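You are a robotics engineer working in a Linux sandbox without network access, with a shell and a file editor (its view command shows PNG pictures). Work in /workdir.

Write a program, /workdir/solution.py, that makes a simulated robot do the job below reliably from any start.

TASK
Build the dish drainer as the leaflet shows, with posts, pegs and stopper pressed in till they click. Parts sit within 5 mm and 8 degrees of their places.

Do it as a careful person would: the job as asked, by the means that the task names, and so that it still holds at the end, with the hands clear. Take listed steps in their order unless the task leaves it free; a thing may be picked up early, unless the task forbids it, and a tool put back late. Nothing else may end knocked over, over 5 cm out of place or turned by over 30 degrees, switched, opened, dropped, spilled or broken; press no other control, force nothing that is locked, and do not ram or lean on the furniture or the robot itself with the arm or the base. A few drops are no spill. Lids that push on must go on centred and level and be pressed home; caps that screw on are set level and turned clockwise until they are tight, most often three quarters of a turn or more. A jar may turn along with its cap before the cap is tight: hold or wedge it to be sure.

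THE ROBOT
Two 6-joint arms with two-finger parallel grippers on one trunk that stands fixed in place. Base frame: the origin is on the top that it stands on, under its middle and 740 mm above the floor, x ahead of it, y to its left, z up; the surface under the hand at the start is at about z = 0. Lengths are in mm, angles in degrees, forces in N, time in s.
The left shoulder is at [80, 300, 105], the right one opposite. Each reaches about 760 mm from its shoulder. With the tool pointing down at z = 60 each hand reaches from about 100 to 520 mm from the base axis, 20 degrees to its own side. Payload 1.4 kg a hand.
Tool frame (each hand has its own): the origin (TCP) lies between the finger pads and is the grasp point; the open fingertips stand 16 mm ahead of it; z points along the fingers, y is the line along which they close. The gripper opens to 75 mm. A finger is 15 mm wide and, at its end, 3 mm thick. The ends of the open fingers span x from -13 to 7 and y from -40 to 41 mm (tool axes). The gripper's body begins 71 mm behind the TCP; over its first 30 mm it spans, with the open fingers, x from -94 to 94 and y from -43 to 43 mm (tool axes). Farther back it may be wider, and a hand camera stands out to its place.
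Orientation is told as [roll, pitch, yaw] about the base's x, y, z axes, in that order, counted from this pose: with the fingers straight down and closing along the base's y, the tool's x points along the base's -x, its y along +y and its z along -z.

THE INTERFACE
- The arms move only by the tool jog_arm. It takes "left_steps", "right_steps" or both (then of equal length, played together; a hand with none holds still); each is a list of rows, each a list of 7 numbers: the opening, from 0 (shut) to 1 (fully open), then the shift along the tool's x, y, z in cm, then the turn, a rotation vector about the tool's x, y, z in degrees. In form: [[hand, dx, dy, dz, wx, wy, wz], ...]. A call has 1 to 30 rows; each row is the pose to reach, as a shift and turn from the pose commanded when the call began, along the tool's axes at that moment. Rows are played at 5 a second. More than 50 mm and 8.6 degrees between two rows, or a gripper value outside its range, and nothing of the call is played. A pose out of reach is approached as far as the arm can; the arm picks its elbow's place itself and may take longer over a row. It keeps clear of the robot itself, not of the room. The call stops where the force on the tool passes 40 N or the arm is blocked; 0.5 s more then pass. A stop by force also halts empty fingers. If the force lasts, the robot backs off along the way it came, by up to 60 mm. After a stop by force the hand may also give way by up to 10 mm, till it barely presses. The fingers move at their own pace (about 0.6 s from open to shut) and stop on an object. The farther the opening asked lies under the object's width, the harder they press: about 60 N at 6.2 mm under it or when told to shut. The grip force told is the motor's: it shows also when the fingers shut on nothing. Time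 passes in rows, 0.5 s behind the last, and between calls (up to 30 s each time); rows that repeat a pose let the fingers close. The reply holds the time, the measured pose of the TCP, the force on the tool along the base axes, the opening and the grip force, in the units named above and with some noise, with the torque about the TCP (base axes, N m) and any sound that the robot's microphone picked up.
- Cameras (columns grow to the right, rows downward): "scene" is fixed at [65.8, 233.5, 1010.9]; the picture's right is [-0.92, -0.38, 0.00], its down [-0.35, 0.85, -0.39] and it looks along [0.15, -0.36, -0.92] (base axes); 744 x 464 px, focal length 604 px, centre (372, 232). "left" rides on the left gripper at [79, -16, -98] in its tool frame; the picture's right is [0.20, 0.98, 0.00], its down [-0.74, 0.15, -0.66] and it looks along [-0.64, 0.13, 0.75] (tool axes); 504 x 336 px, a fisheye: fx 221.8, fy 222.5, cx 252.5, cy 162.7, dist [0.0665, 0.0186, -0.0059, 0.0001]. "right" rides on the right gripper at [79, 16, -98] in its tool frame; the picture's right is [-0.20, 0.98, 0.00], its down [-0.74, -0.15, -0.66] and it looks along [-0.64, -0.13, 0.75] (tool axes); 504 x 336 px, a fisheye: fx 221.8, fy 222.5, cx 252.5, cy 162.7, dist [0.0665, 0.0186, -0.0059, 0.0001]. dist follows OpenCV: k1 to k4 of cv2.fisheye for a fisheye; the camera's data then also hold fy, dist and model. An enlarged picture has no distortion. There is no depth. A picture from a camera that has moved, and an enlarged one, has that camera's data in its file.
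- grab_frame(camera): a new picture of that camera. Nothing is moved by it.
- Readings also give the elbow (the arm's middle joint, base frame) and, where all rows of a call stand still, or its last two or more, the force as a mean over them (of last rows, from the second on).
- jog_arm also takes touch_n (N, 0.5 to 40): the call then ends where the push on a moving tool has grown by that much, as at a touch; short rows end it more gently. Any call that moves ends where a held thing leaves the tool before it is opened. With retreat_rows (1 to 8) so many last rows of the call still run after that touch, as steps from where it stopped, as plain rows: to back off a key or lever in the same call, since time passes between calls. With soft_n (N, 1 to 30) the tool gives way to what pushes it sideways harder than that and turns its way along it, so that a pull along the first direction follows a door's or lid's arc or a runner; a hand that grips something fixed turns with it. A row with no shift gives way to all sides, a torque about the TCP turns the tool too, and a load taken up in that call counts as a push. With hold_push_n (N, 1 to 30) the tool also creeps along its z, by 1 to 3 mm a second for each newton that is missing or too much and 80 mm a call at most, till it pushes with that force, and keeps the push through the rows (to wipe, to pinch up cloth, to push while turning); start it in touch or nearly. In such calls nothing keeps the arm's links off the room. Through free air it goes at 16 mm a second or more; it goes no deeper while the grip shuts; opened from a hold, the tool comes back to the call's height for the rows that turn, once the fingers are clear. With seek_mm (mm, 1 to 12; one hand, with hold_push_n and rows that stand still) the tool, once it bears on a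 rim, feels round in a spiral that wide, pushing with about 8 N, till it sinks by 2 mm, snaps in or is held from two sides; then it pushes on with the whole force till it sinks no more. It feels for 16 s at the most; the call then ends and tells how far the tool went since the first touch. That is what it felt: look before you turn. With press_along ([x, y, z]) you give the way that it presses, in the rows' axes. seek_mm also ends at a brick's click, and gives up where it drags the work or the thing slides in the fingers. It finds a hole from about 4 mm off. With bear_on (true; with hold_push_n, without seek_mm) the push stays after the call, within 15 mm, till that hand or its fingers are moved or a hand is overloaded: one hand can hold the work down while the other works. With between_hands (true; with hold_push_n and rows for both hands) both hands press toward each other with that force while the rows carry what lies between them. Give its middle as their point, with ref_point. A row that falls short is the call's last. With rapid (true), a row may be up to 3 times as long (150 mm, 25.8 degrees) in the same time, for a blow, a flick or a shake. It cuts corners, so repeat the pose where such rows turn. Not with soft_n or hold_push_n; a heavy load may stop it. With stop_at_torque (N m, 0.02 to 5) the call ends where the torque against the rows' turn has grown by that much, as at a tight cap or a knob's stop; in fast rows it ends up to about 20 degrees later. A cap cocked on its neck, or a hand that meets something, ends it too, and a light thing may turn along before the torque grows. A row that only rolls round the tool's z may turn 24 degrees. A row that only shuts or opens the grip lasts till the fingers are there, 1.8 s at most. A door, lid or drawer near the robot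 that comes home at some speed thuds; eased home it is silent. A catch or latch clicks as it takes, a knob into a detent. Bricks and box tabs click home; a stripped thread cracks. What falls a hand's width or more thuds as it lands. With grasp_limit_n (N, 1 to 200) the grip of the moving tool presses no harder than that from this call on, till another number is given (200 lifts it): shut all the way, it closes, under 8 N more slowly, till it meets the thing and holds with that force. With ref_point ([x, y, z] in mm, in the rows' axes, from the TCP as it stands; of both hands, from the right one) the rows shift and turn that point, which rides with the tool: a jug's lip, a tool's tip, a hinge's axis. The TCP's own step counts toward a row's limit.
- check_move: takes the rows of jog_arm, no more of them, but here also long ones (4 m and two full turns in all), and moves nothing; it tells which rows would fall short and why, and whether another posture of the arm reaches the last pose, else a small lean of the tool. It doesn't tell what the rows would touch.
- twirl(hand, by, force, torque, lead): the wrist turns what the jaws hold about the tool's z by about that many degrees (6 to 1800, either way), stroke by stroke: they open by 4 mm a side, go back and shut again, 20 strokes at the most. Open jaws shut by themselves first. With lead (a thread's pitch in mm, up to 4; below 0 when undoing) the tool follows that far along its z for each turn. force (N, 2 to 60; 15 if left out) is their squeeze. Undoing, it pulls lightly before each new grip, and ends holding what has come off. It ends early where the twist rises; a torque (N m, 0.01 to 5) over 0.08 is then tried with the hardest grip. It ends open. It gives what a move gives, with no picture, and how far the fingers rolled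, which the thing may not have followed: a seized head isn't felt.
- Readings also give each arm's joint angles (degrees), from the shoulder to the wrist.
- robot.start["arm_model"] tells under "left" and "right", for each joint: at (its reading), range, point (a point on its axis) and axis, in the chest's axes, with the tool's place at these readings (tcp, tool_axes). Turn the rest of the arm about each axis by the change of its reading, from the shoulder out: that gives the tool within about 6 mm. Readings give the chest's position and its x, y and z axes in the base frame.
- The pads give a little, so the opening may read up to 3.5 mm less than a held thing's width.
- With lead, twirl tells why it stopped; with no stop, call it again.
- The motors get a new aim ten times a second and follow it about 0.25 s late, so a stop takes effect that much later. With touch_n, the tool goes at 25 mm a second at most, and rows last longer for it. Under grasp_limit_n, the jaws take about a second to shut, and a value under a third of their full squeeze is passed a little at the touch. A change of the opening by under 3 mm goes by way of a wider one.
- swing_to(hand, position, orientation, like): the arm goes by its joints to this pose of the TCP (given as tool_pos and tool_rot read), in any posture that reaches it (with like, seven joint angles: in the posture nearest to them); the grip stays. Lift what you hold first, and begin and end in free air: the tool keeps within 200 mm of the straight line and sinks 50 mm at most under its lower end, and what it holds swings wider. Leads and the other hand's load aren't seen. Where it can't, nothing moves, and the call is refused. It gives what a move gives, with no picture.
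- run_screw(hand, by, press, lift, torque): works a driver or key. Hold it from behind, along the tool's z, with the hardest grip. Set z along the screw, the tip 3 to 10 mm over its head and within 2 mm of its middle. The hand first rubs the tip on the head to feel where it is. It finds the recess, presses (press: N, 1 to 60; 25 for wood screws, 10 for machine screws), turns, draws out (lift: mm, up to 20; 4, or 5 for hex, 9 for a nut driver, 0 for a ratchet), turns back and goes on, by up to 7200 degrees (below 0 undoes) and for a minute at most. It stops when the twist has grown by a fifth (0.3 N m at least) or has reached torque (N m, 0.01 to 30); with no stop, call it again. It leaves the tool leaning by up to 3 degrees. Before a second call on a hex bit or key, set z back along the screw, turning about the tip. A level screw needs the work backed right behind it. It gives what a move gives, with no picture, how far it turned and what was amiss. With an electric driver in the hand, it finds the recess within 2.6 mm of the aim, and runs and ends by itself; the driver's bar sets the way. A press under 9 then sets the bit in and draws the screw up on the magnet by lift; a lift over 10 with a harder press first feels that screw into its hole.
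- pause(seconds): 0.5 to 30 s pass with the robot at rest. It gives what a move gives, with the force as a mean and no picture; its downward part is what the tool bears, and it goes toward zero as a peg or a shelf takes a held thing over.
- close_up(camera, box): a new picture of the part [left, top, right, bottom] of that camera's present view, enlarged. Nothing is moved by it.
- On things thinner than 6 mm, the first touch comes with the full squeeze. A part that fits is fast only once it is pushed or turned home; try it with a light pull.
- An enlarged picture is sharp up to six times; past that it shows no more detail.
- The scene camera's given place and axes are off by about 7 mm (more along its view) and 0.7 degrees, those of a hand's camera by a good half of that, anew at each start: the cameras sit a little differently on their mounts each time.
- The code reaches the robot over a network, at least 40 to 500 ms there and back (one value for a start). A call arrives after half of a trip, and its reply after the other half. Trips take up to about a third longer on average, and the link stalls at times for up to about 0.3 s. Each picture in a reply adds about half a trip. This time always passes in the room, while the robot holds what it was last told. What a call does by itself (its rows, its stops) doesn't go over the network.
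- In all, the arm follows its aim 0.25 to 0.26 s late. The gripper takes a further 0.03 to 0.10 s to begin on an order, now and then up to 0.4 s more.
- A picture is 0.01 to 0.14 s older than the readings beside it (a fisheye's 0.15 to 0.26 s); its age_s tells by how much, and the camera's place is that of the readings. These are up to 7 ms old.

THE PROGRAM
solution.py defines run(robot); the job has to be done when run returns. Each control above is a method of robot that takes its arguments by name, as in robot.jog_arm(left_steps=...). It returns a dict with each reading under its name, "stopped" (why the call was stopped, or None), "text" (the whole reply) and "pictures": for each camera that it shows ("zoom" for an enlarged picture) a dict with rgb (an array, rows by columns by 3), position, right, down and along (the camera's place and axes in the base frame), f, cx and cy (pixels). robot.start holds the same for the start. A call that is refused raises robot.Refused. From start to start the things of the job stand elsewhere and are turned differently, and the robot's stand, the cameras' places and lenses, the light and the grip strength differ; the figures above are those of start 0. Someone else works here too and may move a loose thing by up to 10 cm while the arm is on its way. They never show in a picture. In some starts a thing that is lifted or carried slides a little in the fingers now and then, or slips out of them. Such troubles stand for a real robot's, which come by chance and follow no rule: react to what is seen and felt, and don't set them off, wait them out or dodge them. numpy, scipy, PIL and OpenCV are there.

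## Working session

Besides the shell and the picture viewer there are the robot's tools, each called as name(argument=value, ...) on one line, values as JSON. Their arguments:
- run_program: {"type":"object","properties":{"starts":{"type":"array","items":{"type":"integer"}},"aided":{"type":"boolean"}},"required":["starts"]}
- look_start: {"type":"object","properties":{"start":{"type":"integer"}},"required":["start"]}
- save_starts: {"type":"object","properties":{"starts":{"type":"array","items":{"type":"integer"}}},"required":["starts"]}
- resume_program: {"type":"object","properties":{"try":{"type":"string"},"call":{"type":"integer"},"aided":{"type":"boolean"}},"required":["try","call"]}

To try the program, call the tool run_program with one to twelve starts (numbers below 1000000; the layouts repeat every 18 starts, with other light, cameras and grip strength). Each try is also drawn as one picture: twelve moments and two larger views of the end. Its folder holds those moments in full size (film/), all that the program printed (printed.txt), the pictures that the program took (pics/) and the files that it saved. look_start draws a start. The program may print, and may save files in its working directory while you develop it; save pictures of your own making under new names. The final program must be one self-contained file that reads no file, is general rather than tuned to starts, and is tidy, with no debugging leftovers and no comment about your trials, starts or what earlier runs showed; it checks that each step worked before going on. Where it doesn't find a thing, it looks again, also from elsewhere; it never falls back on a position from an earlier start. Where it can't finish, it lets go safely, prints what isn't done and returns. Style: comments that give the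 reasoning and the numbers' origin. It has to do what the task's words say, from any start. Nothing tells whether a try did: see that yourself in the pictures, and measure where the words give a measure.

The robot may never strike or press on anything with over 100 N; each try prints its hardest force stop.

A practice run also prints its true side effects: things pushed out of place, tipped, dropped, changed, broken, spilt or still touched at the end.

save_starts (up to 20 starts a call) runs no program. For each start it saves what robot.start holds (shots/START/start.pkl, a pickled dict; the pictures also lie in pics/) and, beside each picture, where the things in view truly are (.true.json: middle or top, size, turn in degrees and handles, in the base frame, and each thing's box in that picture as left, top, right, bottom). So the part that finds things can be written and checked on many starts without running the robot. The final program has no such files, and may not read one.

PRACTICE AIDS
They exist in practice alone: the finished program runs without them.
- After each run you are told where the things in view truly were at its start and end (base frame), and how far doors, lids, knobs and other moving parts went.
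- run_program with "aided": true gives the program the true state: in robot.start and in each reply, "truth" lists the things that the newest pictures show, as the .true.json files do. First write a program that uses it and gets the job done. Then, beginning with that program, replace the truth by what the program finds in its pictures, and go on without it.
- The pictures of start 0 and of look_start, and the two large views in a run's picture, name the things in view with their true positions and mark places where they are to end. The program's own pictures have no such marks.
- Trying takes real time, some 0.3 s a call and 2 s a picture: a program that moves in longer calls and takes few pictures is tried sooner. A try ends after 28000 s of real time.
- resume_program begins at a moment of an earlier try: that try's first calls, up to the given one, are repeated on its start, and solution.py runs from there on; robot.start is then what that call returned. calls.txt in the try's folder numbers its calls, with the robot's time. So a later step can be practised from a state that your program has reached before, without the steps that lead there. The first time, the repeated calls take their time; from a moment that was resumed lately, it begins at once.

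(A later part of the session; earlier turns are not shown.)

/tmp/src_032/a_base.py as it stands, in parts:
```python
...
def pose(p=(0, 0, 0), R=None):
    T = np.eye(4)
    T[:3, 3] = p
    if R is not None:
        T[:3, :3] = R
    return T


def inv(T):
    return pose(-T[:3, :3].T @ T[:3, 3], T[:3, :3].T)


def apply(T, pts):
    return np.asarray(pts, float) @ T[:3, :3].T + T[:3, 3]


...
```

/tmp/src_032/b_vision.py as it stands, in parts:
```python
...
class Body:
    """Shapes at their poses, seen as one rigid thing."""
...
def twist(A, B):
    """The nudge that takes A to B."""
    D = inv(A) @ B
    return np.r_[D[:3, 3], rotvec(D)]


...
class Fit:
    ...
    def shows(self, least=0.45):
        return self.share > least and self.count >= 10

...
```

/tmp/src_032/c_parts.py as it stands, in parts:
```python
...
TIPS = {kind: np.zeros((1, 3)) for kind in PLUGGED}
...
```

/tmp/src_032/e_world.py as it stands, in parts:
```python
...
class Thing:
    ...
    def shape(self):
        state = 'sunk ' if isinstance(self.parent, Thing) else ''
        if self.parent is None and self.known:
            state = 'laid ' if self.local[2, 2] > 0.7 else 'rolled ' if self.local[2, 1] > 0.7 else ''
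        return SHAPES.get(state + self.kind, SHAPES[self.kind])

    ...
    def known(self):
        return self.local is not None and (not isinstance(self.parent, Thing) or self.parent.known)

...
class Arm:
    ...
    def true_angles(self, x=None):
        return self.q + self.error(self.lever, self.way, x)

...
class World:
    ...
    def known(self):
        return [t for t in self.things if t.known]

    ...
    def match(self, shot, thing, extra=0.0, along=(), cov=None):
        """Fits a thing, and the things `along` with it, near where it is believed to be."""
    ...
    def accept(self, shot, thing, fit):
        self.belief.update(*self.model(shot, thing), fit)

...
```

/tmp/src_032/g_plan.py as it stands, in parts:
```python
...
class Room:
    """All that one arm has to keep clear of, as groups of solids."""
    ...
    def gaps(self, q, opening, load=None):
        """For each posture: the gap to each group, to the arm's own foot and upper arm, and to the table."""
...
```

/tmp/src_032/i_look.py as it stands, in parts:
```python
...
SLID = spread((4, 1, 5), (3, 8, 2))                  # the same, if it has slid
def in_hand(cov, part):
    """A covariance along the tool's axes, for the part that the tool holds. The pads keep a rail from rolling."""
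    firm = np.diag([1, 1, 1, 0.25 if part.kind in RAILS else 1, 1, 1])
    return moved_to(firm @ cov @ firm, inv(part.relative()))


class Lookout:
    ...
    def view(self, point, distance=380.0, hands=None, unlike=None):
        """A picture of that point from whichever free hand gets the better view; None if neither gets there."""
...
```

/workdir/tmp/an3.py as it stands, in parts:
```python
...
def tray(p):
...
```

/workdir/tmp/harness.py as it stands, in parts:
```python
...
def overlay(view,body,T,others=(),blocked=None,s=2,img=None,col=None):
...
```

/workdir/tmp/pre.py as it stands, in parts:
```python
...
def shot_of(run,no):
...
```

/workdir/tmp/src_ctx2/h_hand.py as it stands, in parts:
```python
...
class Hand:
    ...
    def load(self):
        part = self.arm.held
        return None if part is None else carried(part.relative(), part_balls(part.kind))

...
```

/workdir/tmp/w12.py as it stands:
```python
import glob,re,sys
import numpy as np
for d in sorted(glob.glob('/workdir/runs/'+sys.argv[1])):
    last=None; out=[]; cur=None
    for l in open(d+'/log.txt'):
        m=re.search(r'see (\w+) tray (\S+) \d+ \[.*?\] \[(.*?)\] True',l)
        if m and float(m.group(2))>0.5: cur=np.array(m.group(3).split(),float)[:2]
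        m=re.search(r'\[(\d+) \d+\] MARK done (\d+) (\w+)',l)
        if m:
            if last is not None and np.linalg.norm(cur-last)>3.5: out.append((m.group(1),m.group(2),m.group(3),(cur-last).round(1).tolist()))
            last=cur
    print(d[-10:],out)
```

```bash
cd /workdir; export OMP_NUM_THREADS=1 OPENBLAS_NUM_THREADS=1; cat > tmp/z1.py <<'E'
exec(open('/workdir/tmp/pre.py').read())
rec=pickle.load(open('/workdir/runs/032_start49/rec.pkl','rb'))
for n,k,a,r,t in rec:
    if 121<=n<=150 and 'right_joint angles' in r: print(n,k,r['right_tool_pos'],r['right_tool_rot'],r['right_joint angles'],r['right_ft_force'],r['right_wrist_torque'])
w,s=shot_of('032_start49',142)
arm=w.arms['right']
room=Room(w,arm,[arm.held],other_arm=False)
print([t.kind for t in w.known() if t.parent is not arm])
print(np.round(room.gaps(arm.true_angles()[None],arm.opening,None)))
print([(t.kind,np.round(t.pose()[:3,3])) for t in w.known()])
print(w.jars,w.wall)
print(arm.pose(), arm.camera.pose())
E
python3 tmp/z1.py; cat src/h_hand.py
```

```text
121 jog_arm [463.5, -547.9, 110.8] [-0.7, -31.4, -86.8] [-26.3, 36.8, 0.0, 60.1, 67.1, 117.3, 56.7] [-5.9, 2.2, -1.9] [-0.08, -0.05, -0.04]
122 jog_arm [374.7, -214.5, 106.9] [-1.3, -29.3, 6.4] [17.3, -4.7, 0.0, 115.2, 40.9, 96.5, 9.5] [3.8, 1.6, 0.6] [-0.03, 0.04, -0.04]
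123 jog_arm [374.9, -214.4, 106.6] [-1.2, -29.4, 6.4] [17.3, -4.7, 0.0, 115.3, 40.6, 96.5, 9.5] [3.0, 1.2, 0.7] [-0.04, 0.02, -0.05]
125 jog_arm [374.6, -216.4, 96.5] [-0.1, -29.1, 6.4] [16.2, -4.6, 0.0, 117.5, 38.3, 94.8, 8.6] [0.4, 0.0, 4.2] [-0.06, 0.24, 0.07]
127 jog_arm [375.9, -213.5, 96.8] [-0.1, -29.3, 6.4] [16.7, -4.3, 0.0, 117.2, 38.1, 95.2, 9.0] [0.5, -0.6, 2.4] [0.01, 0.04, 0.06]
129 jog_arm [377.8, -213.3, 96.4] [0.0, -30.3, 6.3] [16.7, -4.7, 0.0, 117.9, 36.9, 95.3, 9.0] [-2.7, -1.9, -0.9] [0.01, -0.07, 0.05]
130 swing_to [378.2, -213.3, 96.5] [0.0, -30.3, 6.3] [16.7, -4.6, 0.0, 117.9, 36.8, 95.2, 9.0] [0.1, -0.6, 0.0] [0.01, 0.02, 0.02]
131 jog_arm [379.6, -212.3, 95.1] [0.2, -31.1, 6.3] [16.8, -4.9, 0.0, 118.7, 35.4, 95.2, 9.0] [-2.0, -2.0, 13.7] [-0.07, 0.23, 0.0]
132 swing_to [380.3, -212.2, 96.1] [0.2, -31.4, 6.2] [16.8, -5.0, 0.0, 118.7, 35.3, 95.2, 9.0] [-0.9, -0.5, 3.5] [-0.02, 0.01, -0.02]
133 jog_arm [381.9, -212.5, 116.9] [0.3, -31.7, 6.1] [16.7, -5.5, 0.0, 114.5, 39.7, 95.3, 9.0] [-1.5, -0.5, -2.8] [-0.01, -0.07, 0.05]
135 jog_arm [382.1, -212.3, 117.4] [0.3, -31.8, 6.1] [16.7, -5.5, 0.0, 114.4, 39.7, 95.3, 9.1] [-0.1, -0.4, -1.0] [0.0, -0.02, 0.03]
138 jog_arm [382.2, -212.2, 117.7] [0.3, -31.8, 6.0] [16.7, -5.5, 0.0, 114.4, 39.7, 95.3, 9.1] [-0.3, -0.8, -1.2] [0.0, -0.02, 0.04]
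139 jog_arm [381.1, -212.0, 104.8] [2.8, -20.0, 8.9] [14.2, 4.3, 0.0, 104.7, 50.9, 89.0, 5.0] [-3.9, -1.0, -1.7] [-0.02, -0.05, -0.06]
141 jog_arm [382.2, -211.9, 101.4] [2.7, -20.6, 9.2] [14.2, 4.1, 0.0, 105.8, 49.4, 89.0, 4.7] [-3.9, -3.4, 20.7] [-0.01, -0.13, 0.04]
143 jog_arm [382.6, -211.0, 101.1] [2.9, -20.9, 9.4] [14.2, 4.0, 0.0, 106.0, 48.9, 88.8, 4.5] [-4.5, -1.5, 19.8] [0.01, -0.16, 0.05]
145 jog_arm [380.9, -211.0, 100.3] [2.8, -20.8, 9.2] [14.4, 3.7, 0.0, 106.4, 48.8, 89.1, 4.9] [-5.0, -1.9, 19.9] [0.0, -0.18, 0.02]
147 jog_arm [383.3, -211.0, 101.0] [2.9, -21.7, 9.0] [14.3, 3.5, 0.0, 106.7, 48.0, 89.0, 4.9] [-5.7, -2.2, 14.7] [0.0, -0.25, -0.02]
148 swing_to [383.9, -211.0, 102.4] [3.0, -21.9, 8.9] [14.2, 3.4, 0.0, 106.6, 48.0, 89.0, 4.9] [0.0, -0.8, 3.7] [0.0, -0.03, -0.05]
149 jog_arm [384.0, -210.9, 102.3] [3.0, -22.1, 8.9] [14.2, 3.2, 0.0, 106.8, 47.8, 89.0, 4.9] [0.1, 0.3, 4.7] [-0.01, -0.05, -0.03]
150 jog_arm [381.9, -215.5, 98.7] [4.9, -25.8, 8.7] [12.6, -0.7, 0.0, 112.6, 42.0, 86.8, 3.6] [3.7, 0.9, 5.8] [0.18, -0.26, 0.06]
['tray', 'leaflet', 'holder', 'rack', 'long rail', 'long rail', 'short rail', 'short rail', 'cup', 'cup', 'stopper', 'hoop', 'hoop', 'hoop', 'hoop', 'hoop', 'post', 'post', 'post', 'post', 'peg', 'peg']
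[[40. 40. 40. 40. 40. 40. 40. 40. 40. 40. 40. 40. 40. 40. 18. 40. 40. 40. 40. 40. 40. 40. 40. 40. 40. 40. 40. 40. 40. 40. 40. 40. 40. 40.]]
[('tray', array([ 388., -308.,   -0.])), ('leaflet', array([ 527., -382.,    0.])), ('holder', array([314.,   6.,   0.])), ('rack', array([ 406., -555.,    0.])), ('long rail', array([ 216., -448.,   -0.])), ('long rail', array([ 105., -517.,    0.])), ('short rail', array([356., -54.,   0.])), ('short rail', array([ 431., -109.,   -0.])), ('cup', array([ 228., -652.,    0.])), ('cup', array([ 373., -656.,   -0.])), ('stopper', array([ 393., -359.,    6.])), ('hoop', array([ 390., -325.,    7.])), ('hoop', array([ 388., -298.,    7.])), ('hoop', array([ 385., -271.,    7.])), ('hoop', array([ 382., -244.,    7.])), ('hoop', array([ 380., -217.,   31.])), ('hoop', array([ 496., -552.,    7.])), ('post', array([226.,  13.,   7.])), ('post', array([270.,  10.,   7.])), ('post', array([314.,   6.,   7.])), ('post', array([358.,   2.,   7.])), ('peg', array([401.,  -2.,   7.])), ('peg', array([445.,  -5.,   7.]))]
[array([414.83,  88.11, 105.  ]), array([501.01,  86.76, 105.  ]), array([327.81,  89.47, 105.  ])] [array([  92.45, -693.28,    0.  ]), array([ 489.93, -697.03,    0.  ])]
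[[  -0.92   -0.17    0.35  386.39]
 [  -0.13    0.98    0.12 -215.06]
 [  -0.37    0.06   -0.93  102.13]
 [   0.      0.      0.      1.  ]] [[   0.03    0.48    0.88  280.63]
 [   0.99   -0.13    0.04 -222.2 ]
 [   0.14    0.87   -0.48  166.58]
 [   0.      0.      0.      1.  ]]


# ---------------------------------------------------------------- moving a hand

class Trouble(Exception):
    """A step didn't work; the text says why."""


class DeadEnd(Trouble):
    """Trying again would end in the same way."""


class Hand:
    """Drives one arm to true poses, making up for its errors and for the friction in its joints."""

    RUN_UP = np.radians([0.5, 0.35, 0.5, 0.8, 0.9, 1.2])  # more than each joint's friction and play

    def __init__(self, robot, world, name):
        self.robot, self.world, self.name, self.arm = robot, world, name, world.arms[name]
        self.command = self.arm.read   # rows count from the commanded pose, so it is kept track of
        self.grip, self.grasp = 75.0, None
        # A joint comes to rest short of its command by bias + way * band; both are learnt on the way.
        self.way, self.bias = np.zeros(6), np.zeros(6)
        self.band = np.radians([0.12, 0.2, 0.25, 0.4, 0.38, 0.6])
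        self.reply, self.clicks = robot.start, 0

    def call(self, control, **args):
        try:
            self.reply = getattr(self.robot, control)(**args)
        except self.robot.Refused as why:
            raise Trouble(str(why)) from why
        self.world.absorb(self.reply)
        self.clicks += 'snap' in self.reply['text'] or 'click' in self.reply['text']
        return self.reply

    def force(self):
        return np.array(self.reply[self.name + '_ft_force'])

    def play(self, poses, **options):
        """Plays commanded poses as rows; returns why the robot stopped, or None."""
        for k in range(0, len(poses), 30):
            steps = [inv(self.command) @ T for T in poses[k:k + 30]]
            rows = [[self.grip / 75, *(D[:3, 3] / 10), *np.degrees(rotvec(D))] for D in steps]
            reply = self.call('jog_arm', **{self.name + '_steps': np.array(rows).tolist()}, **options)
            stopped = reply['stopped'] or ('out of reach' if 'out of reach' in reply['text'] else None)
            self.command = poses[k + len(steps) - 1]
            if stopped and not options:
                log('  STOP', brief(reply['text']))  # dbg
                self.anchor()
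            self.check_load()
            if stopped:
                return stopped
        return None

    def check_load(self):
        """Shut fingers that have lost their part close all the way."""
        part = self.arm.held
        if part and self.grip == 0 and self.arm.opening < self.grasp.width / 4:
            self.arm.held = None
            part.lose()
            raise Trouble('the %s slipped out of the fingers' % part.kind)

    def anchor(self):
        """After a push or a stop the commanded pose is unknown; a swing on the spot sets it anew."""
        T = self.arm.read
        try:
            self.call('swing_to', hand=self.name, position=T[:3, 3].tolist(),
                      orientation=Rotation.from_matrix(T[:3, :3] @ DOWN).as_euler('xyz', degrees=True).tolist(),
                      like=list(self.reply[self.name + '_joint angles']))
        except Trouble:  # refused; after a stop the command is the reading anyway
            log('  swing refused')  # dbg
            pass
        self.command = T

    def follow(self, path, rest=4):
        """Goes through true postures, one a row, and comes to rest at the last."""
        arm, poses, goals = self.arm, [], []
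        last, moved = arm.true_angles(), np.zeros(6, bool)
        for q in path:
            going = np.abs(q - last) > math.radians(0.03)
            self.way, last, moved = np.where(going, np.sign(q - last), self.way), np.where(going, q, last), moved | going
            goals.append(arm.reading_for(q, self.way))
            aim = goals[-1] + self.bias + self.way * self.band
            T = links(arm.base, aim)[6]
            before = poses[-1] if poses else self.command
            shift, turn = gap(before, T)
            n = int(max(shift / 45, turn / 8)) + 1  # a row may be 50 mm and 8.6 degrees
            poses += [blend(before, T, (k + 1) / n) for k in range(n)]
        if len(goals) > 2:
            arm.pass_through(goals[len(goals) // 2])
            arm.pass_through(goals[-1] - self.way * math.radians(0.3) * moved)
        stopped = self.play(poses + poses[-1:] * rest)
        if stopped:
            raise Trouble(stopped)
        lag = goals[-1] - arm.q
        if rest >= 4: log('   lag', np.degrees(lag), self.way * moved, 'band', np.degrees(self.band), 'bias', np.degrees(self.bias), self.force())  # dbg
        if rest >= 4 and np.abs(lag).max() > math.radians(2.5):  # friction makes for 1 degree at the most
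            raise Trouble('something holds the %s arm back' % self.name)
        if rest >= 4 and np.linalg.norm(self.force()) < 5:  # in touch, the lag tells nothing about friction
            surprise = np.clip(lag, -0.01, 0.01) * moved
            self.bias += 0.35 * surprise
            self.band = np.clip(self.band + 0.2 * self.way * surprise, 0.0005, 0.025)

    def straight(self, A, B, step):
        """True postures along the straight line from A to B, both included."""
        shift, turn = gap(A, B)
        n = int(max(shift, 3 * turn) / step) + 1
        path = angles(self.arm.base, np.array([blend(A, B, k / n) for k in range(n + 1)]))
        if leeway(self.arm.reading_for(path[1:])).min() < -3:
            raise Trouble('out of reach')
        return path

    def line(self, T, step=10.0, rest=4):
        self.follow(self.straight(self.arm.pose(), T, step)[1:], rest)

    def approach(self, A, B, step=8.0):
        """Goes to A and on to B. Friction holds a joint short of its aim, so each gets a run-up from a known side."""
        path = self.straight(A, B, min(step, 0.6 * gap(A, B)[0]))
        travel = path[-1] - path[0]
        way = np.where(travel < -0.25 * self.RUN_UP, -1, 1)
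        path[:2] -= np.outer([1, 0.5], way * np.maximum(self.RUN_UP - way * travel, 0))
        self.follow([*self.straight(self.arm.pose(), A, 12)[1:-1], path[0], *path])

    def rise(self, height):
        arm = self.arm
        more = height - arm.pose()[2, 3]
        if more > 0:
            self.follow(Room(self.world, arm).way_up(arm.true_angles(), more, max(self.grip, arm.opening)), rest=0)

    def withdraw(self):
        """Gets up and away from wherever a step has failed."""
        arm = self.arm
        self.anchor()
        try:
            if self.grip == 0 and not arm.held:
                self.fingers(min(arm.opening + 10, 75))
            if arm.pose()[2, 3] < (180 if arm.held else 140):
                self.line(raised(arm.pose(), 35) if arm.held else arm.pose() @ pose((0, 0, -35)), rest=0)
        except Trouble:  # the part is gone, or the arm is at a limit; it can still rise in some other way
            pass
        self.rise(210 if arm.held else 190)

    def travel(self, goal, rest=4):
        """Moves to the true posture `goal` round all that is in the way, more slowly where it is tight."""
        arm = self.arm
        legs = Room(self.world, arm).route(arm.true_angles(), goal, max(self.grip, arm.opening), arm.load())
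        if legs is None:
            raise Trouble('no free way for the %s arm' % self.name)
        path = []
        for q, gaps in legs:
            T = links(arm.base, q)[6]
            pace = np.clip(0.9 * np.array([gaps[max(k - 6, 0):k + 8].min() for k in range(len(q))]), 10, 36)
            rows = [max(d / v, a / 7, 60 * np.abs(b).max() / 8)
                    for (d, a), v, b in zip(map(gap, T, T[1:]), pace, np.diff(q, axis=0))]
            clock = np.r_[0, np.cumsum(rows)]
            ticks = np.linspace(0, clock[-1], int(clock[-1]) + 2)[1:]
            path += list(np.stack([np.interp(ticks, clock, q[:, j]) for j in range(6)], 1))
            path += path[-1:] * (2 if gaps[-1] < FAR else 0)  # the arm trails its command and would cut the corner
        self.follow(path, rest)

    def downward(self, give=0.0):
        """The true way down, in the axes of the rows; `give` slants it by that share of the wrist's lean."""
        arm = self.arm
        lever = links(arm.base, arm.true_angles())[3][:3, 3] - arm.pose()[:3, 3]
        step = 12 * unit(lever * [give, give, -1] if give else [0, 0, -1])
        lower = arm.reading_for(angles(arm.base, pose(step) @ arm.pose()), arm.way)
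        return unit(self.command[:3, :3].T @ (links(arm.base, lower)[6] - arm.read)[:3, 3])

    def sink(self, depth):
        """Goes straight down, or till it touches. It leaves the sideways aim alone, so that no joint has to turn back.

        Much faster than 6 mm a second, the joints trail so unequally that the tool drifts a mm or two towards the robot.
        """
        down = self.downward()
        poses = [self.command @ pose(d * down) for d in np.linspace(0, depth, int(abs(depth) / 1.2) + 2)[1:]]
        if self.play(poses + poses[-1:] * 3, touch_n=12):  # well over what the joints' friction feigns
            self.anchor()

    def push(self, force, rows, **options):
        """Presses down with that force. Under a hard push a leaning wrist yields outward, which would drag the tray."""
        along = self.downward(0.5 if force > 15 else 0.0)
        self.play([self.command] * rows, hold_push_n=force, press_along=along.tolist(), **options)

    def fingers(self, opening):
        self.grip = opening
        self.play([self.command] * 2)

    def let_go(self):
        self.arm.held = None
        self.fingers(self.grasp.opening)
```

View /workdir/runs/032_start49/film/03_291s.png

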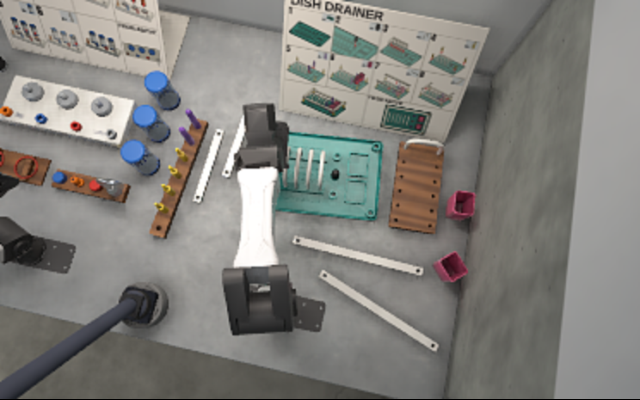

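```bash
cd /workdir; cat src/i_look.py; grep -n "SLID\|GRIPPED\|STRAYED\|NUDGED" src/[a-f]*.py
```

```text
# ---------------------------------------------------------------- looking

NUDGED = spread((1.5, 1.5, 0.1), (0.05, 0.05, 0.5))  # how far a thing shifts as it is worked on
STRAYED = spread((7, 7, 2), (0.5, 0.5, 4))           # how far round its place a picture is searched
GRIPPED = spread((0.9, 0.4, 1.1), (2.0, 0.6, 0.6))   # a part in the fingers, in the tool's axes
SLID = spread((4, 1, 5), (3, 8, 2))                  # the same, if it has slid


def in_hand(cov, part):
    """A covariance along the tool's axes, for the part that the tool holds. The pads keep a rail from rolling."""
    firm = np.diag([1, 1, 1, 0.25 if part.kind in RAILS else 1, 1, 1])
    return moved_to(firm @ cov @ firm, inv(part.relative()))


class Lookout:
    """Takes pictures, moves the hands' cameras to good views, and keeps the belief up to date."""

    def __init__(self, robot):
        self.robot, self.world = robot, World(robot.start)
        self.hands = {name: Hand(robot, self.world, name) for name in BASES}
        self.views = 0  # seeds the choice of views, so that a second look comes from elsewhere

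    def other(self, hand):
        return next(h for h in self.hands.values() if h is not hand)

    def park(self, hand, heading=None, way=None):
        """Draws a hand in, clear of the other arm and of the `way` that one is about to go."""
        postures = self.world.other(hand.arm).true_angles()[None] if way is None else way
        try:
            hand.travel(parking(self.world, hand.arm, heading, postures), rest=0)
        except Trouble:  # it stays where it is, and the other arm's routes go round it
            log(' park failed', sys.exc_info()[1])  # dbg
            pass

    def go(self, hand, q):
        """Travels to a posture. The other arm steps out of the way, unless it holds something."""
        arm, other = hand.arm, self.other(hand)
        way = np.linspace(arm.true_angles(), q, 5)
        if not other.arm.held and arm_gap(other.arm, other.arm.true_angles()[None], arm, way)[0] < 70:
            self.park(other, way=way)
        hand.travel(q)

    def draw_near(self, hand, goal, thing):
        """Travels to the tool pose goal() by that thing; if that is tight for what is known, with a look from above first."""
        arm = hand.arm
        q = angles(arm.base, goal())
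        doubt = self.world.doubt(arm, q, thing)
        room, opening = Room(self.world, arm, other_arm=False), max(hand.grip, arm.opening)
        log(' near', round(doubt, 1), round(room.gaps(q[None], opening, arm.load()).min(), 1))  # dbg
        if room.gaps(q[None], opening, arm.load()).min() < 4 * doubt - 3:
            self.go(hand, room.way_up(q, 45, opening)[-1])
            self.correct(self.look(hand.name))
        self.go(hand, angles(arm.base, goal()))

    def look(self, camera):
        pic = self.robot.grab_frame(camera=camera)['pictures'][camera]
        arm = self.world.arms.get(camera)
        if arm:  # the arm may have crept on since its last reading
            arm.absorb(View.placed(pic) @ inv(arm.camera.local))
        shot = Shot(self.world, camera, pic)
        keep(self, shot, pic)  # dbg
        return shot

    def zoom(self, shot, point, size):
        """A close-up of a picture just taken, which shows `size` mm round that point."""
        half = max(size * shot.view.f[0] / np.linalg.norm(point - shot.pose()[:3, 3]), 35)
        middle = np.clip(shot.pixels(point), half, [shot.view.w - half, shot.view.h - half])
        box = [int(v) for v in np.r_[middle - half, middle + half]]
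        pic = self.robot.close_up(camera=shot.name, box=box)['pictures']['zoom']
        close = Shot(self.world, shot.name, pic, shot)
        keep(self, close, pic)  # dbg
        return close

    def view(self, point, distance=380.0, hands=None, unlike=None):
        """A picture of that point from whichever free hand gets the better view; None if neither gets there."""
        self.views += 1
        options = [(vantage(self.world, hand.arm, point, self.views, distance, unlike), hand)
                   for hand in hands or self.hands.values() if not hand.arm.held]
        for _, q, hand in sorted([(*found, hand) for found, hand in options if found], key=lambda option: option[0]):
            try:
                self.go(hand, q)
                if hand.grip < 75:  # out of the picture's middle
                    hand.fingers(75.0)
                return self.look(hand.name)
            except Trouble:
                log(' view failed', sys.exc_info()[1])  # dbg
                continue
        return None

    def observe(self, shot, thing, wider=None, along=(), least=0.45):
        """Corrects the belief by the thing's edges; `wider` is how far it may have strayed meanwhile."""
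        world = self.world
        fit = world.match(shot, thing, along=along)
        if wider is not None and (fit.share < 0.75 or thing.kind in RAILS):
            other = world.match(shot, thing, wider, along)
            # A rail that has shifted lengthwise still matches in all but its ends.
            needed = 0.05 if thing.kind in RAILS else 0.12
            if other.share > max(fit.share + needed, least) and other.count > max(fit.count + 3, 14) and other.surprise < 20:
                log('  WIDER', thing.kind, round(fit.share, 2), fit.count)  # dbg
                thing.loosen(wider)
                fit = other
        before = inv(shot.pose()) @ thing.pose()  # dbg
        if fit.shows(least):
            world.accept(shot, thing, fit)
        log('  see', shot.name, thing.kind, round(fit.share, 2), fit.count, twist(before, fit.T) * [1, 1, 1, 57, 57, 57], thing.pose()[:3, 3], fit.shows(least))  # dbg
        return fit

    def observe_loose(self, shot, thing, least=0.45):
        """The same for a thing on the table, with what stands in it."""
        return self.observe(shot, thing, level(STRAYED, thing.pose()), self.world.standing_in(thing), least)

    def in_sight(self, shot, thing):
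        corners = np.vstack(thing.shape.pieces)
        return shot.shows(apply(thing.pose(), np.vstack([corners, (corners + corners.mean(0)) / 2]))).mean()

    def landmarks(self, shot, least):
        """The things on the table of which the picture should show that share."""
        return [t for t in self.world.loose() if t.known and t is not self.world.leaflet and self.in_sight(shot, t) > least]

    def correct(self, shot, but=None):
        """Corrects the camera's arm, and the things, by all that is in sight."""
        for thing in self.landmarks(shot, 0.4):
            if thing is not but:
                self.observe(shot, thing, along=self.world.standing_in(thing), least=0.5)

    def review(self, shot, but=(), reach=2000.0):
        """Notices which of the things within reach of the camera have been moved."""
        for thing in self.landmarks(shot, 0.6):
            if thing not in but and gap(thing.pose(), shot.pose())[0] < reach:
                fit = self.world.match(shot, thing, along=self.world.standing_in(thing))
                if fit.share < 0.6: log('  review', shot.name, thing.kind, round(fit.share, 2), fit.total)  # dbg
                if fit.share < 0.45 and self.observe_loose(shot, thing, 0.6).denies():
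                    log('  LOST', thing.kind)  # dbg
                    thing.lose()

    def missing(self):
        return [t for t in self.world.loose() if not t.known and not t.given_up]

    def take_stock(self, shot):
        """Corrects the known things by this picture, and looks for the others in it."""
        world, failed = self.world, set()
        self.correct(shot)
        find_jars(world, shot)
        for thing in self.missing():
            # The leaflet is found by the tray, and its pictures could pass for the smaller parts.
            needs = {'leaflet': world.tray, 'stopper': world.leaflet, 'short rail': world.leaflet}.get(thing.kind)
            if thing.astray:
                search_stray(world, shot, thing)
            elif needs not in self.missing() and thing.kind not in failed and not search(world, shot, thing):
                failed.add(thing.kind)
        show(self, shot)  # dbg

    def overview(self, scene=None):
        """A scene picture of the whole table: the arms step aside twice."""
        for headings in ({'left': 40, 'right': 70}, {'right': -50, 'left': -10}):
            for name, heading in headings.items():
                self.park(self.hands[name], heading)
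            shot = self.look('scene')
            scene = shot.fill_from(scene) if scene else shot
        return scene

    def least_seen(self, sought, doubt):
        """The middle of the piece of table where the sought thing most likely is, given what was seen of each."""
        world, x, y = self.world, GRID[..., 0], GRID[..., 1]
        free = (x > -40) & (x < 560) & (y > world.right_edge() + 10) & (y < min([jar[1] for jar in world.jars] + [380]))
        likely = 0.02 + (sought.last is not None and np.exp(-((GRID - sought.last[:2, 3]) ** 2).sum(-1) / 150 ** 2))
        things = [] if sought.astray else world.known()  # a dropped part may lie on other things
        solids = FEET['left'] + FEET['right'] + MAST + [s for t in things for s in placed(t.kind, t.pose())]
        free[free] = solid_gaps(np.c_[GRID[free], np.full(free.sum(), 10.0), np.zeros(free.sum())], solids) > 5
        blurred = cv2.GaussianBlur(doubt * free * likely, (0, 0), 40 / CELL)
        return np.r_[GRID[np.unravel_index((blurred * free).argmax(), x.shape)], 10]

    def look_round(self, scene):
        """Takes stock in a scene picture, then looks from above at hints, or where least was seen, till nothing is missing."""
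        world, doubt, shot = self.world, np.ones(GRID.shape[:2]), scene
        for turn in range(20):
            if shot:
                strays = [t for t in self.missing() if t.astray]
                self.take_stock(shot)
                close = 1.0 if shot is scene else np.linalg.norm(GRID - shot.pose()[:2, 3], axis=-1) < 330
                doubt *= 1 - (0.6 if strays else 0.9) * close * from_above(shot, unexplained(world, shot), 10)
            world.leaflet.given_up |= turn == 8  # it is then kept clear of wherever it could be
            if not self.missing():
                return
            sought = max(self.missing(), key=lambda t: t.hint[0])
            if sought.hint[1] is not None and turn % 3 != 2:
                at, sought.hint = sought.hint[1], (0.0, None)
            else:
                at = self.least_seen(sought, doubt)
            log(' look at', at, [t.kind for t in self.missing()])  # dbg
            doubt *= 1 - 0.6 * (np.linalg.norm(GRID - at[:2], axis=-1) < 70)
            shot = self.view(at, 280.0 if sought.astray and sought.kind != 'long rail' else 380.0,
                             unlike=sought.shots[0].pose()[:3, 3] if sought.shots else None)
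        lost = self.missing()
        for thing in lost:
            thing.given_up = True
        raise Trouble('not found: ' + ', '.join(t.kind for t in lost))

    def survey(self):
        world = self.world
        for name in BASES:
            world.calibrate(Shot(world, name, self.robot.start['pictures'][name]))
        scene = Shot(world, 'scene', self.robot.start['pictures']['scene'])
        find_jars(world, scene)
        find_wall(world, scene)
        for hand in self.hands.values():  # up, before anything is known of what stands round the hands
            hand.rise(190)
        scene = self.overview(scene)
        find_jars(world, scene)
        find_wall(world, scene)
        self.look_round(scene)
        # Each arm's errors are learnt from a safe height before it goes down.
        for name, thing in (('left', world.holder), ('right', world.tray)):
            shot = self.view(thing.pose()[:3, 3] - [30, 0, 0], hands=[self.hands[name]])
            if shot:
                self.take_stock(shot)
```

```bash
cd /workdir; cat src/e_world.py
```

```text
# ---------------------------------------------------------------- what is known
# The joints' readings are off by degrees and the cameras by millimetres, while the holes leave
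# about 2 mm. So one Kalman filter holds all unknowns (each arm's errors, the cameras' mounts,
# every thing's pose), and each picture corrects them together.

class Belief:
    def __init__(self):
        self.x, self.P = np.zeros(0), np.zeros((0, 0))

    def add(self, cov, mean=0.0):
        """New unknowns; returns their indices."""
        own = len(self.x) + np.arange(len(cov))
        self.x, self.P = np.r_[self.x, mean + np.zeros(len(cov))], block_diag(self.P, cov)
        return own

    def fade(self, own, keep, cov):
        """Keeps a share of what is known about these unknowns and adds doubt."""
        self.x[own] *= keep
        self.P[own] *= np.reshape(keep, (-1, 1))
        self.P[:, own] *= keep
        self.P[np.ix_(own, own)] += cov

    def slope(self, model, used, x):
        """The pose that `model` gives for x, and how it moves with each of the unknowns used."""
        T, J = model(x), np.zeros((6, len(x)))
        for i in used:
            y = x.copy()
            y[i] += 1e-5
            J[:, i] = twist(T, model(y)) / 1e-5
        return T, J

    def update(self, model, used, fit):
        """Takes in a fit of the pose that `model` predicts; iterated, as first guesses are far off."""
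        # Lens and shape models are good to about 0.15 mm and 0.05 degrees, however many edges match.
        thin = np.linalg.inv(np.eye(6) + fit.info @ spread(0.15, 0.05))
        info, pull, x = thin @ fit.info, thin @ fit.pull, self.x
        for _ in range(4):
            T, J = self.slope(model, used, x)
            gain = self.P @ J.T @ np.linalg.inv(np.eye(6) + info @ J @ self.P @ J.T)
            last, x = x, self.x + gain @ (pull - info @ (twist(fit.T, T) + J @ (self.x - x)))
            if np.abs(J @ (x - last) * [1, 1, 1, 200, 200, 200]).max() < 1.0:
                break
        P = self.P - gain @ info @ J @ self.P
        self.x, self.P = x, (P + P.T) / 2


class Thing:
    """Sits at `local` in its parent's frame (the base frame without one), nudged by six unknowns."""

    def __init__(self, belief, kind, parent=None, local=None, cov=np.eye(6)):
        self.belief, self.kind = belief, kind
        self.own = belief.add(cov)
        self.parent, self.local = parent, local
        self.hint = 0.0, None  # while it is sought: how likely a place is, and the place
        self.last = None       # its pose when it was lost; from then on it may lie in any way
        self.leads, self.shots = [], []  # the poses in which it may lie, and the pictures that suggest them
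        self.home = False      # it sits in its seat and needs nothing more
        self.given_up = False  # a whole search didn't find it

    def put(self, parent, local, cov):
        self.parent, self.local = parent, local
        self.belief.fade(self.own, 0.0, 0.0)
        self.loosen(cov)

    def loosen(self, cov):
        """Adds doubt. A round part's spin can't be seen and doesn't matter, so it is held still."""
        free = np.r_[np.ones(5), self.kind not in PLUGGED]
        self.belief.fade(self.own, 1.0, cov * np.outer(free, free))

    def lose(self):
        self.last = self.pose()
        self.hint, self.leads, self.shots = (0.1, self.middle(self.last) * [1, 1, 0]), [], []
        self.parent, self.local, self.home = None, None, False

    def middle(self, T):
        return apply(T, np.vstack(self.shape.pieces)).mean(0)

    @property
    def shape(self):
        state = 'sunk ' if isinstance(self.parent, Thing) else ''
        if self.parent is None and self.known:
            state = 'laid ' if self.local[2, 2] > 0.7 else 'rolled ' if self.local[2, 1] > 0.7 else ''
        return SHAPES.get(state + self.kind, SHAPES[self.kind])

    @property
    def astray(self):
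        return self.last is not None and self.kind in FALLEN

    @property
    def known(self):
        return self.local is not None and (not isinstance(self.parent, Thing) or self.parent.known)

    def relative(self, x=None):
        return nudged(self.local, (self.belief.x if x is None else x)[self.own])

    def pose(self, x=None):
        return self.relative(x) if self.parent is None else self.parent.pose(x) @ self.relative(x)

    def unknowns(self):
        return self.own if self.parent is None else np.r_[self.own, self.parent.unknowns()]


def level(cov, T):
    """A covariance meant for an upright thing, for one that lies as T."""
    return moved_to(cov, pose(R=T[:3, :3].T))


class Arm:
    """An arm's readings and its errors. True angles = read angles + offset + sag + play + slack."""

    # Degrees, as hand pictures of the tray show them. Sag is per 100 mm of the hand's lever; play
    # counts against the last motion; slack is what is left over and changes with every move.
    OFFSET = [1.0, 1.0, 1.2, 2.0, 2.0, 2.0]
    SAG, SAG_DOUBT = [0, 0.05, 0.05, 0.8, 0.9, 0.2], [0.01, 0.15, 0.25, 0.4, 0.4, 0.3]
    PLAY, PLAY_DOUBT = [-0.13, 0, 0, -0.03, -0.08, -0.05], [0.06, 0.03, 0.03, 0.05, 0.05, 0.04]
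    SLACK = [0.08, 0.04, 0.04, 0.07, 0.07, 0.09]

    def __init__(self, belief, name, start):
        self.belief, self.name, self.base = belief, name, BASES[name]
        self.side = np.sign(self.base[1])
        doubts = np.radians(self.OFFSET + self.SAG_DOUBT + self.PLAY_DOUBT + self.SLACK)
        self.own = belief.add(np.diag(doubts ** 2), np.radians([0] * 6 + self.SAG + self.PLAY + [0] * 6))
        self.way = np.zeros(6)  # -1 to 1: on which side each joint's play is taken up
        self.read = read_pose(start, name)
        self.q = angles(self.base, self.read)
        self.lever = self.levers(self.q)
        self.opening = start[name + '_grip_width']
        mount = inv(self.read) @ View.placed(start['pictures'][name])
        self.camera = Thing(belief, 'camera', self, mount, spread(3.0, 0.4))
        self.held = None

    def levers(self, q):
        frames = links(self.base, q)
        weight_at = frames[6][..., :3, 3] - 120 * frames[6][..., :3, 2]
        return np.stack([np.cross(F[..., :3, axis], weight_at - F[..., :3, 3])[..., 2]
                         for F, (_, axis) in zip(frames, CHAIN)], -1) / -100

    def error(self, lever, way, x=None):
        offset, sag, play, slack = (self.belief.x if x is None else x)[self.own].reshape(4, 6)
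        return offset + sag * lever + play * way + slack

    def true_angles(self, x=None):
        return self.q + self.error(self.lever, self.way, x)

    def reading_for(self, q, way=0.0):
        """What the joints read when they truly stand at q."""
        return q - self.error(self.levers(q - self.belief.x[self.own[:6]]), way)

    def pose(self, x=None):
        return links(self.base, self.true_angles(x))[6]

    def unknowns(self):
        return self.own

    def pass_through(self, q):
        travel = np.degrees(np.abs(q - self.q))
        self.way = np.clip(self.way + np.degrees(q - self.q) / 0.15, -1, 1)
        keep = np.exp(-travel / 3)
        self.belief.fade(self.own[18:], keep, np.diag(np.radians(self.SLACK) ** 2 * (1 - keep ** 2)))
        # The offsets themselves differ a little from posture to posture.
        self.belief.fade(self.own[:6], 1.0, np.diag(np.radians(0.06) ** 2 * travel / 60))
        self.q = q

    def set_slack(self, degrees):
        """Starts the slack anew: wide while a touch may bend the arm, narrow afterwards."""
        self.belief.fade(self.own[18:], 0.0, np.diag(np.radians(degrees) ** 2))

    def absorb(self, read):
        self.read = read
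        self.pass_through(angles(self.base, read))
        self.lever = self.levers(self.q)

    def balls(self, q, opening):
        """The hand's balls and the links' balls at true angles q."""
        frames = links(self.base, q)
        hand = carried(frames[6], np.vstack([finger_balls(opening), palm_balls(opening, self.side)]))
        return hand, np.concatenate([carried(frames[k], b) for k, b in LINK_BALLS.items()], -2)

    def load(self):
        """The held part's balls in the tool's frame."""
        return carried(self.held.relative(), part_balls(self.held.kind)) if self.held else np.zeros((0, 4))

    def bulk(self, q, loaded=True):
        """The whole arm as a few big balls."""
        frames, half = links(self.base, q), self.opening / 2
        hand = [palm_balls(self.opening, self.side), [(-3, 0, 0, half + 16), (-15, 0, -32, half + 28)]]
        return np.concatenate([carried(frames[6], np.vstack(hand + [self.load()] * loaded))]
                              + [carried(frames[k], b) for k, b in LINK_BALLS.items()], -2)


class Shot:
    """A picture, its camera, and where the robot itself is in the way. Good until that camera moves."""

    def __init__(self, world, name, pic, whole=None):
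        self.name, self.pic, self.view = name, pic, View(pic, whole and whole.view.gain)
        self.arm = world.arms.get(name)
        self.camera = self.arm.camera if self.arm else world.scene
        self.aim = inv(whole.view.given) @ self.view.given if whole else np.eye(4)
        mask = np.zeros((self.view.h, self.view.w), np.uint8)
        back = inv(self.pose())
        for arm in world.arms.values():
            hand, limbs = arm.balls(arm.true_angles(), arm.opening)
            if arm is self.arm:
                fingers = Shape('black', finger_pieces(arm.opening) + [block(48, 75, -100, -62, at=(-42, 0))])
                for _, _, uv in silhouettes(self.view, fingers, back @ arm.pose()):
                    cv2.fillPoly(mask, [uv], 1, shift=4)
                    cv2.polylines(mask, [uv], True, 1, int(self.view.f[0] / 60), shift=4)
            balls = carried(back, limbs[:6] if arm is self.arm else np.vstack([hand, limbs]))
            balls = balls[balls[:, 2] > balls[:, 3]]
            far = balls[:, 2] if self.view.dist is None else np.linalg.norm(balls[:, :3], axis=1)
            radii = self.view.f[0] * (balls[:, 3] + 4) / far
            for uv, r in zip(np.clip(self.view.project(balls[:, :3]), -4000, 4000), radii):
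                cv2.circle(mask, (int(uv[0]), int(uv[1])), int(r + 1), 1, -1)
        self.blocked = mask > 0

    def fill_from(self, earlier):
        """Fills in what the arms hide now from an earlier picture of the same fixed camera."""
        now, then = (np.minimum(cv2.distanceTransform((~s.blocked).astype(np.uint8), cv2.DIST_L2, 3), 30)
                     for s in (self, earlier))
        both = (now >= 30) & (then >= 30)
        old = earlier.view.rgb * self.view.rgb[both].mean(0) / earlier.view.rgb[both].mean(0)
        share = cv2.blur((then > now).astype(np.float32), (5, 5))[..., None]
        rgb = np.clip(share * old + (1 - share) * self.view.rgb, 0, 255).astype(np.uint8)
        self.view, self.blocked = View({**self.pic, 'rgb': rgb}), self.blocked & earlier.blocked
        return self

    def frozen(self):
        """A copy that stays good after the camera has moved."""
        kept = copy.copy(self)
        kept.camera = Thing(Belief(), 'camera', None, self.camera.pose())
        return kept

    def pose(self, x=None):
        return self.camera.pose(x) @ self.aim

    def pixels(self, points):
        return self.view.project(apply(inv(self.pose()), points))

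    def shows(self, points):
        """Which points lie in the picture, with no arm in front."""
        uv = self.pixels(points)
        ahead = apply(inv(self.pose()), points)[..., 2] > 10
        px = np.clip(uv, 0, [self.view.w - 1, self.view.h - 1]).astype(int)
        return ahead & self.view.inside(uv) & ~self.blocked[px[..., 1], px[..., 0]]

    def on_level(self, uv, z):
        """Where the rays through these pixels meet the height z."""
        C = self.pose()
        d = self.view.rays(uv) @ C[:3, :3].T
        return C[:3, 3] + d * ((z - C[2, 3]) / np.minimum(d[..., 2:], -0.05))


KIT = {'tray': 1, 'leaflet': 1, 'holder': 1, 'rack': 1, 'long rail': 2, 'short rail': 2, 'cup': 2, 'stopper': 1,
       'hoop': 6, 'post': 4, 'peg': 2}


class World:
    def __init__(self, start):
        self.belief = Belief()
        self.arms = {name: Arm(self.belief, name, start) for name in BASES}
        self.scene = Thing(self.belief, 'camera', None, View.placed(start['pictures']['scene']), spread((6, 6, 9), 0.7))
        self.things = [Thing(self.belief, kind) for kind, count in KIT.items() for _ in range(count)]
        self.tray, self.leaflet, self.holder, self.rack = self.things[:4]
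        for part, place in zip(self.all('post') + self.all('peg'), HOLDER_PLACES[1:]):
            part.put(self.holder, place, IN_HOLE[part.kind])
        for part, place in zip(self.all('hoop'), RACK_PLACES):
            part.put(self.rack, place, IN_HOLE[part.kind])
        # The jars and the wall are kept as rays of the scene camera, so that they follow its corrections.
        self.jar_rays, self.wall_rays = [], []

    def rays_to(self, points):
        return list(apply(inv(self.scene.pose()), np.reshape(points, (-1, 3))))

    def on_rays(self, rays, z):
        C = self.scene.pose()
        return [C[:3, 3] + d * (z - C[2, 3]) / d[2] for d in np.reshape(rays, (-1, 3)) @ C[:3, :3].T]

    @property
    def jars(self):
        return self.on_rays(self.jar_rays, JAR_LID)

    @property
    def wall(self):
        """Two points on the foot of the wall that bounds the table on the right, if it was seen."""
        return self.on_rays(self.wall_rays, 0.0)

    def right_edge(self):
        return np.mean(self.wall, 0)[1] if self.wall else -740.0

    def all(self, kind):
        return [t for t in self.things if t.kind == kind]

    def known(self):
        return [t for t in self.things if t.known]

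    def loose(self):
        """The things that stand on the table by themselves, or are to be sought there."""
        return [t for t in self.things if t.parent is None]

    def standing_in(self, thing):
        return [t for t in self.things if t.parent is thing]

    def other(self, arm):
        return next(a for a in self.arms.values() if a is not arm)

    def free_places(self, part):
        """The places in the tray, the rack or the holder that fit this part and are empty."""
        places = [(self.tray, seat) for kind, seat in SEATS if kind == part.kind]
        places += [(self.rack, seat) for seat in RACK_PLACES if part.kind == 'hoop']
        places += [(self.holder, seat) for seat in HOLDER_PLACES if part.kind in PLUGGED]
        return [(board, seat) for board, seat in places if board.known and self.occupant(board, seat) is None]

    def occupant(self, board, seat):
        return next((t for t in self.standing_in(board) if gap(t.local, seat)[0] < 1), None)

    def done(self, seat):
        part = self.occupant(self.tray, seat)
        return part is not None and part.home

    def left_edge(self):
        """Where the neighbouring kit begins."""
        return min([jar[1] for jar in self.jars] + [570]) + 30

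    def absorb(self, reply):
        for name, arm in self.arms.items():
            arm.absorb(read_pose(reply, name))
            arm.opening = reply[name + '_grip_width']

    def doubt(self, arm, q, thing):
        """By how many mm the thing's place would be unsure, seen from the hand in posture q."""
        lever = arm.levers(q)
        reading = q - arm.error(lever, 0.0)
        _, J = self.belief.slope(lambda x: inv(links(arm.base, reading + arm.error(lever, 0.0, x))[6]) @ thing.pose(x),
                                 np.union1d(arm.own, thing.unknowns()), self.belief.x)
        return math.sqrt(np.trace(J[:3] @ self.belief.P @ J[:3].T))

    def hiding(self, shot, T, size, but=()):
        """Silhouettes of the things that may hide or border something of that size at camera-frame pose T."""
        back, layers = inv(shot.pose()), []
        for other in self.known():
            S = back @ other.pose()
            apart = math.acos(min(float(unit(S[:3, 3]) @ unit(T[:3, 3])), 1.0))
            reach = size / np.linalg.norm(T[:3, 3]) + extent(other.shape) / np.linalg.norm(S[:3, 3])
            if other not in but and other.kind != 'leaflet' and apart < reach:
                layers.append((other.shape.colour, silhouettes(shot.view, other.shape, S)))
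        return layers

    def match(self, shot, thing, extra=0.0, along=(), cov=None):
        """Fits a thing, and the things `along` with it, near where it is believed to be."""
        prior = inv(shot.pose()) @ thing.pose()
        body = Body(thing.shape, *[(t.shape, inv(thing.pose()) @ t.pose()) for t in along])
        others = self.hiding(shot, prior, extent(thing.shape), [thing, *along])
        if cov is None:
            _, J = self.belief.slope(*self.model(shot, thing), self.belief.x)
            cov = J @ self.belief.P @ J.T + spread(0.2, 0.1) + extra
        return locate(shot.view, body, prior, cov, others, shot.blocked)

    @staticmethod
    def model(shot, thing):
        return (lambda x: inv(shot.pose(x)) @ thing.pose(x)), np.union1d(shot.camera.unknowns(), thing.unknowns())

    def accept(self, shot, thing, fit):
        self.belief.update(*self.model(shot, thing), fit)

    def calibrate(self, shot):
        """The fingers' outline tells how the camera sits on the hand."""
        arm = shot.arm
        prior, J = self.belief.slope(*self.model(shot, arm), self.belief.x)
        below = np.zeros_like(shot.blocked)
        below[int(0.68 * shot.view.h):] = True  # there the fingers merge with the gripper's body
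        fit = locate(shot.view, Body(Shape('black', finger_pieces(arm.opening))), prior,
                     J @ self.belief.P @ J.T, (), below)
        if fit.share > 0.5:
            self.accept(shot, arm, fit)
        return fit


def extent(shape):
    return max(float(np.linalg.norm(piece, axis=1).max()) for piece in shape.pieces)
```

```bash
cd /workdir; export OMP_NUM_THREADS=1 OPENBLAS_NUM_THREADS=1; cat > tmp/z2.py <<'E'
exec(open('/workdir/tmp/pre.py').read())
ims=[]
for no in (124,134,137,155,170):
    w,s=shot_of('032_start49',no)
    part=w.arms['right'].held
    fit=w.match(s,w.tray)
    if fit.shows(0.5): w.accept(s,w.tray,fit)
    b=inv(s.pose())@part.pose()
    for k in (0,1,3):
        f=w.match(s,part,k*in_hand(SLID,part))
        print(no,s.name,k,round(f.share,2),f.count,round(f.surprise,1),np.round(twist(b,f.T)*[1,1,1,57,57,57],1), np.round(apply(inv(w.tray.pose())@s.pose()@f.T,TIPS['hoop']),1).tolist())
    ims.append(cv2.resize(overlay(s.view,Body(part.shape),f.T),(600,600) if s.view.w==s.view.h else (900,600)))
W=max(sum(i.shape[1] for i in ims[:2]),sum(i.shape[1] for i in ims[2:]))
out=np.zeros((1200,W,3),np.uint8)
a=np.hstack(ims[:2]); out[:600,:a.shape[1]]=a
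a=np.hstack(ims[2:]); out[600:,:a.shape[1]]=a[:,:W]
cv2.imwrite('/workdir/tmp/a.png',out[...,::-1])
E
python3 tmp/z2.py; sed -n '/^def locate/,/^def [a-z]*_none/p' src/b_vision.py | head -110
```

```text
124 right 0 0.74 59 1.0 [ 1.   1.   0.   0.1 -0.9 -0.2] [[-90.3, 39.6, 34.2], [-90.8, -40.4, 33.9]]
124 right 1 0.8 67 10.0 [ 5.4  8.   1.8 10.3 -2.5 -4.5] [[-83.1, 45.8, 43.2], [-89.2, -32.6, 28.6]]
124 right 3 0.81 67 4.5 [ 5.4  7.2 -1.6  9.1 -2.2 -4.8] [[-82.8, 45.1, 38.8], [-89.4, -33.5, 25.9]]
134 right 0 0.62 48 2.9 [ 0.8 -1.2 -0.2 -0.3 -0.7 -0.2] [[-92.4, 48.2, 45.6], [-92.6, -31.7, 42.8]]
134 right 1 0.79 67 8.6 [ 4.7  3.4  2.7  6.6 -2.  -4.1] [[-85.8, 52.1, 53.5], [-91.5, -26.7, 41.0]]
134 right 3 0.76 68 3.7 [ 5.   5.2  2.3  9.3 -2.2 -4.1] [[-85.6, 53.7, 55.0], [-91.1, -24.5, 38.8]]
137 left 0 0.24 61 3.3 [-0.1  0.9 -1.1 -0.  -0.1  0.1] [[-85.7, 53.8, 54.3], [-91.0, -24.5, 38.6]]
137 left 1 0.93 241 9.9 [ -5.5  -5.7  -1.  -10.9   2.6   2.3] [[-93.1, 48.6, 45.4], [-95.4, -31.4, 44.9]]
137 left 3 0.95 245 3.7 [ -5.6  -5.7  -0.9 -10.9   2.5   2.3] [[-93.2, 48.6, 45.5], [-95.5, -31.4, 45.0]]
155 left 0 0.16 18 1.3 [ 0.   0.6 -0.7 -0.  -0.   0. ] [[-91.4, 47.4, 51.6], [-91.1, -32.2, 43.8]]
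155 left 1 0.53 63 11.4 [ -3.7  -5.   -1.7 -11.5   2.4   4.8] [[-99.1, 41.7, 42.5], [-90.9, -37.5, 50.2]]
155 left 3 0.56 64 4.7 [ -7.4  -6.7  -0.5 -13.1   5.4   4.1] [[-102.5, 39.8, 42.6], [-94.8, -39.2, 52.6]]
170 left 0 0.17 19 1.8 [ 0.   0.5 -1.  -0.1 -0.   0. ] [[-90.6, 48.4, 51.7], [-90.3, -31.3, 45.1]]
170 left 1 0.53 63 11.0 [ -2.6  -3.5  -2.1 -10.3   1.4   4.9] [[-97.2, 44.2, 43.5], [-89.1, -35.0, 50.7]]
170 left 3 0.57 68 4.1 [-1.6 -3.1 -2.5 -9.8  0.3  5.3] [[-96.4, 44.7, 43.4], [-88.0, -34.6, 50.0]]
def locate(view, body, prior, cov, others=(), blocked=None):
    """The best fit of a body near its prior pose."""
    hold = np.linalg.inv(cov + 1e-12 * np.eye(6))
    fits = [refine(view, body, T, prior, cov, others, blocked)
            for T in [prior] + guesses(view, body, prior, cov, others, blocked)]
    for fit in fits:
        x = twist(prior, fit.T)
        fit.surprise = x @ hold @ x
    # Beyond a hundred, more edge points are no more proof: they share their errors.
    weight = 100 / max(100, *(fit.total for fit in fits))
    return max(fits, key=lambda fit: weight * fit.count * (0.5 + fit.share) - 0.7 * fit.surprise)
```

```bash
cd /workdir; export OMP_NUM_THREADS=1 OPENBLAS_NUM_THREADS=1; cat tmp/ed.py; python3 tmp/w12.py '032_*' | cut -c1-200; grep -n "MARK" runs/032_start56/log.txt | sed -n 10,16p;  grep -n "MARK" runs/032_start55/log.txt | sed -n 10,16p
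```

```text
def _p(f): return f if '/' in f else '/workdir/src/'+f+('' if f.endswith('.py') else '.py')
def sub(f,a,b,n=1):
    f=_p(f); s=open(f).read(); assert a in s,(f,a); open(f,'w').write(s.replace(a,b) if n==0 else s.replace(a,b,n))
def between(f,a,b,new):
    """replace from the start of a up to (not including) b"""
    f=_p(f); s=open(f).read(); i=s.index(a); j=len(s) if b is None else s.index(b,i+1); open(f,'w').write(s[:i]+new+s[j:])
32_start44 []
32_start47 [('443', '15', 'long', [0.2, -4.3])]
32_start49 [('297', '5', 'hoop', [3.9, 2.2]), ('479', '14', 'cup', [3.2, 2.0])]
32_start51 []
32_start52 []
32_start53 [('221', '10', 'post', [1.8, -5.1]), ('240', '11', 'peg', [-2.4, 3.3]), ('387', '18', 'short', [-4.6, 0.2])]
32_start55 [('281', '12', 'peg', [6.5, -0.7])]
32_start56 [('265', '12', 'peg', [7.8, 0.6]), ('286', '13', 'cup', [6.6, 0.3]), ('331', '15', 'long', [2.0, -3.6])]
32_start58 []
32_start59 []
32_start60 [('56', '1', 'hoop', [-0.8, -5.3])]
32_start61 [('230', '10', 'post', [3.1, -6.5]), ('251', '11', 'peg', [-3.2, 4.2])]
370:[205 723] MARK done 9 post
401:[223 780] MARK done 10 post
437:[245 848] MARK done 11 peg
469:[265 923] MARK done 12 peg
505:[286 987] MARK done 13 cup
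541:[305 1053] MARK done 14 cup
594:[331 1167] MARK done 15 long rail
406:[223 709] MARK done 9 post
437:[241 761] MARK done 10 post
470:[262 823] MARK done 11 peg
499:[281 887] MARK done 12 peg
541:[306 963] MARK done 13 cup
584:[332 1084] MARK done 14 cup
598:[337 1102] MARK trouble
```

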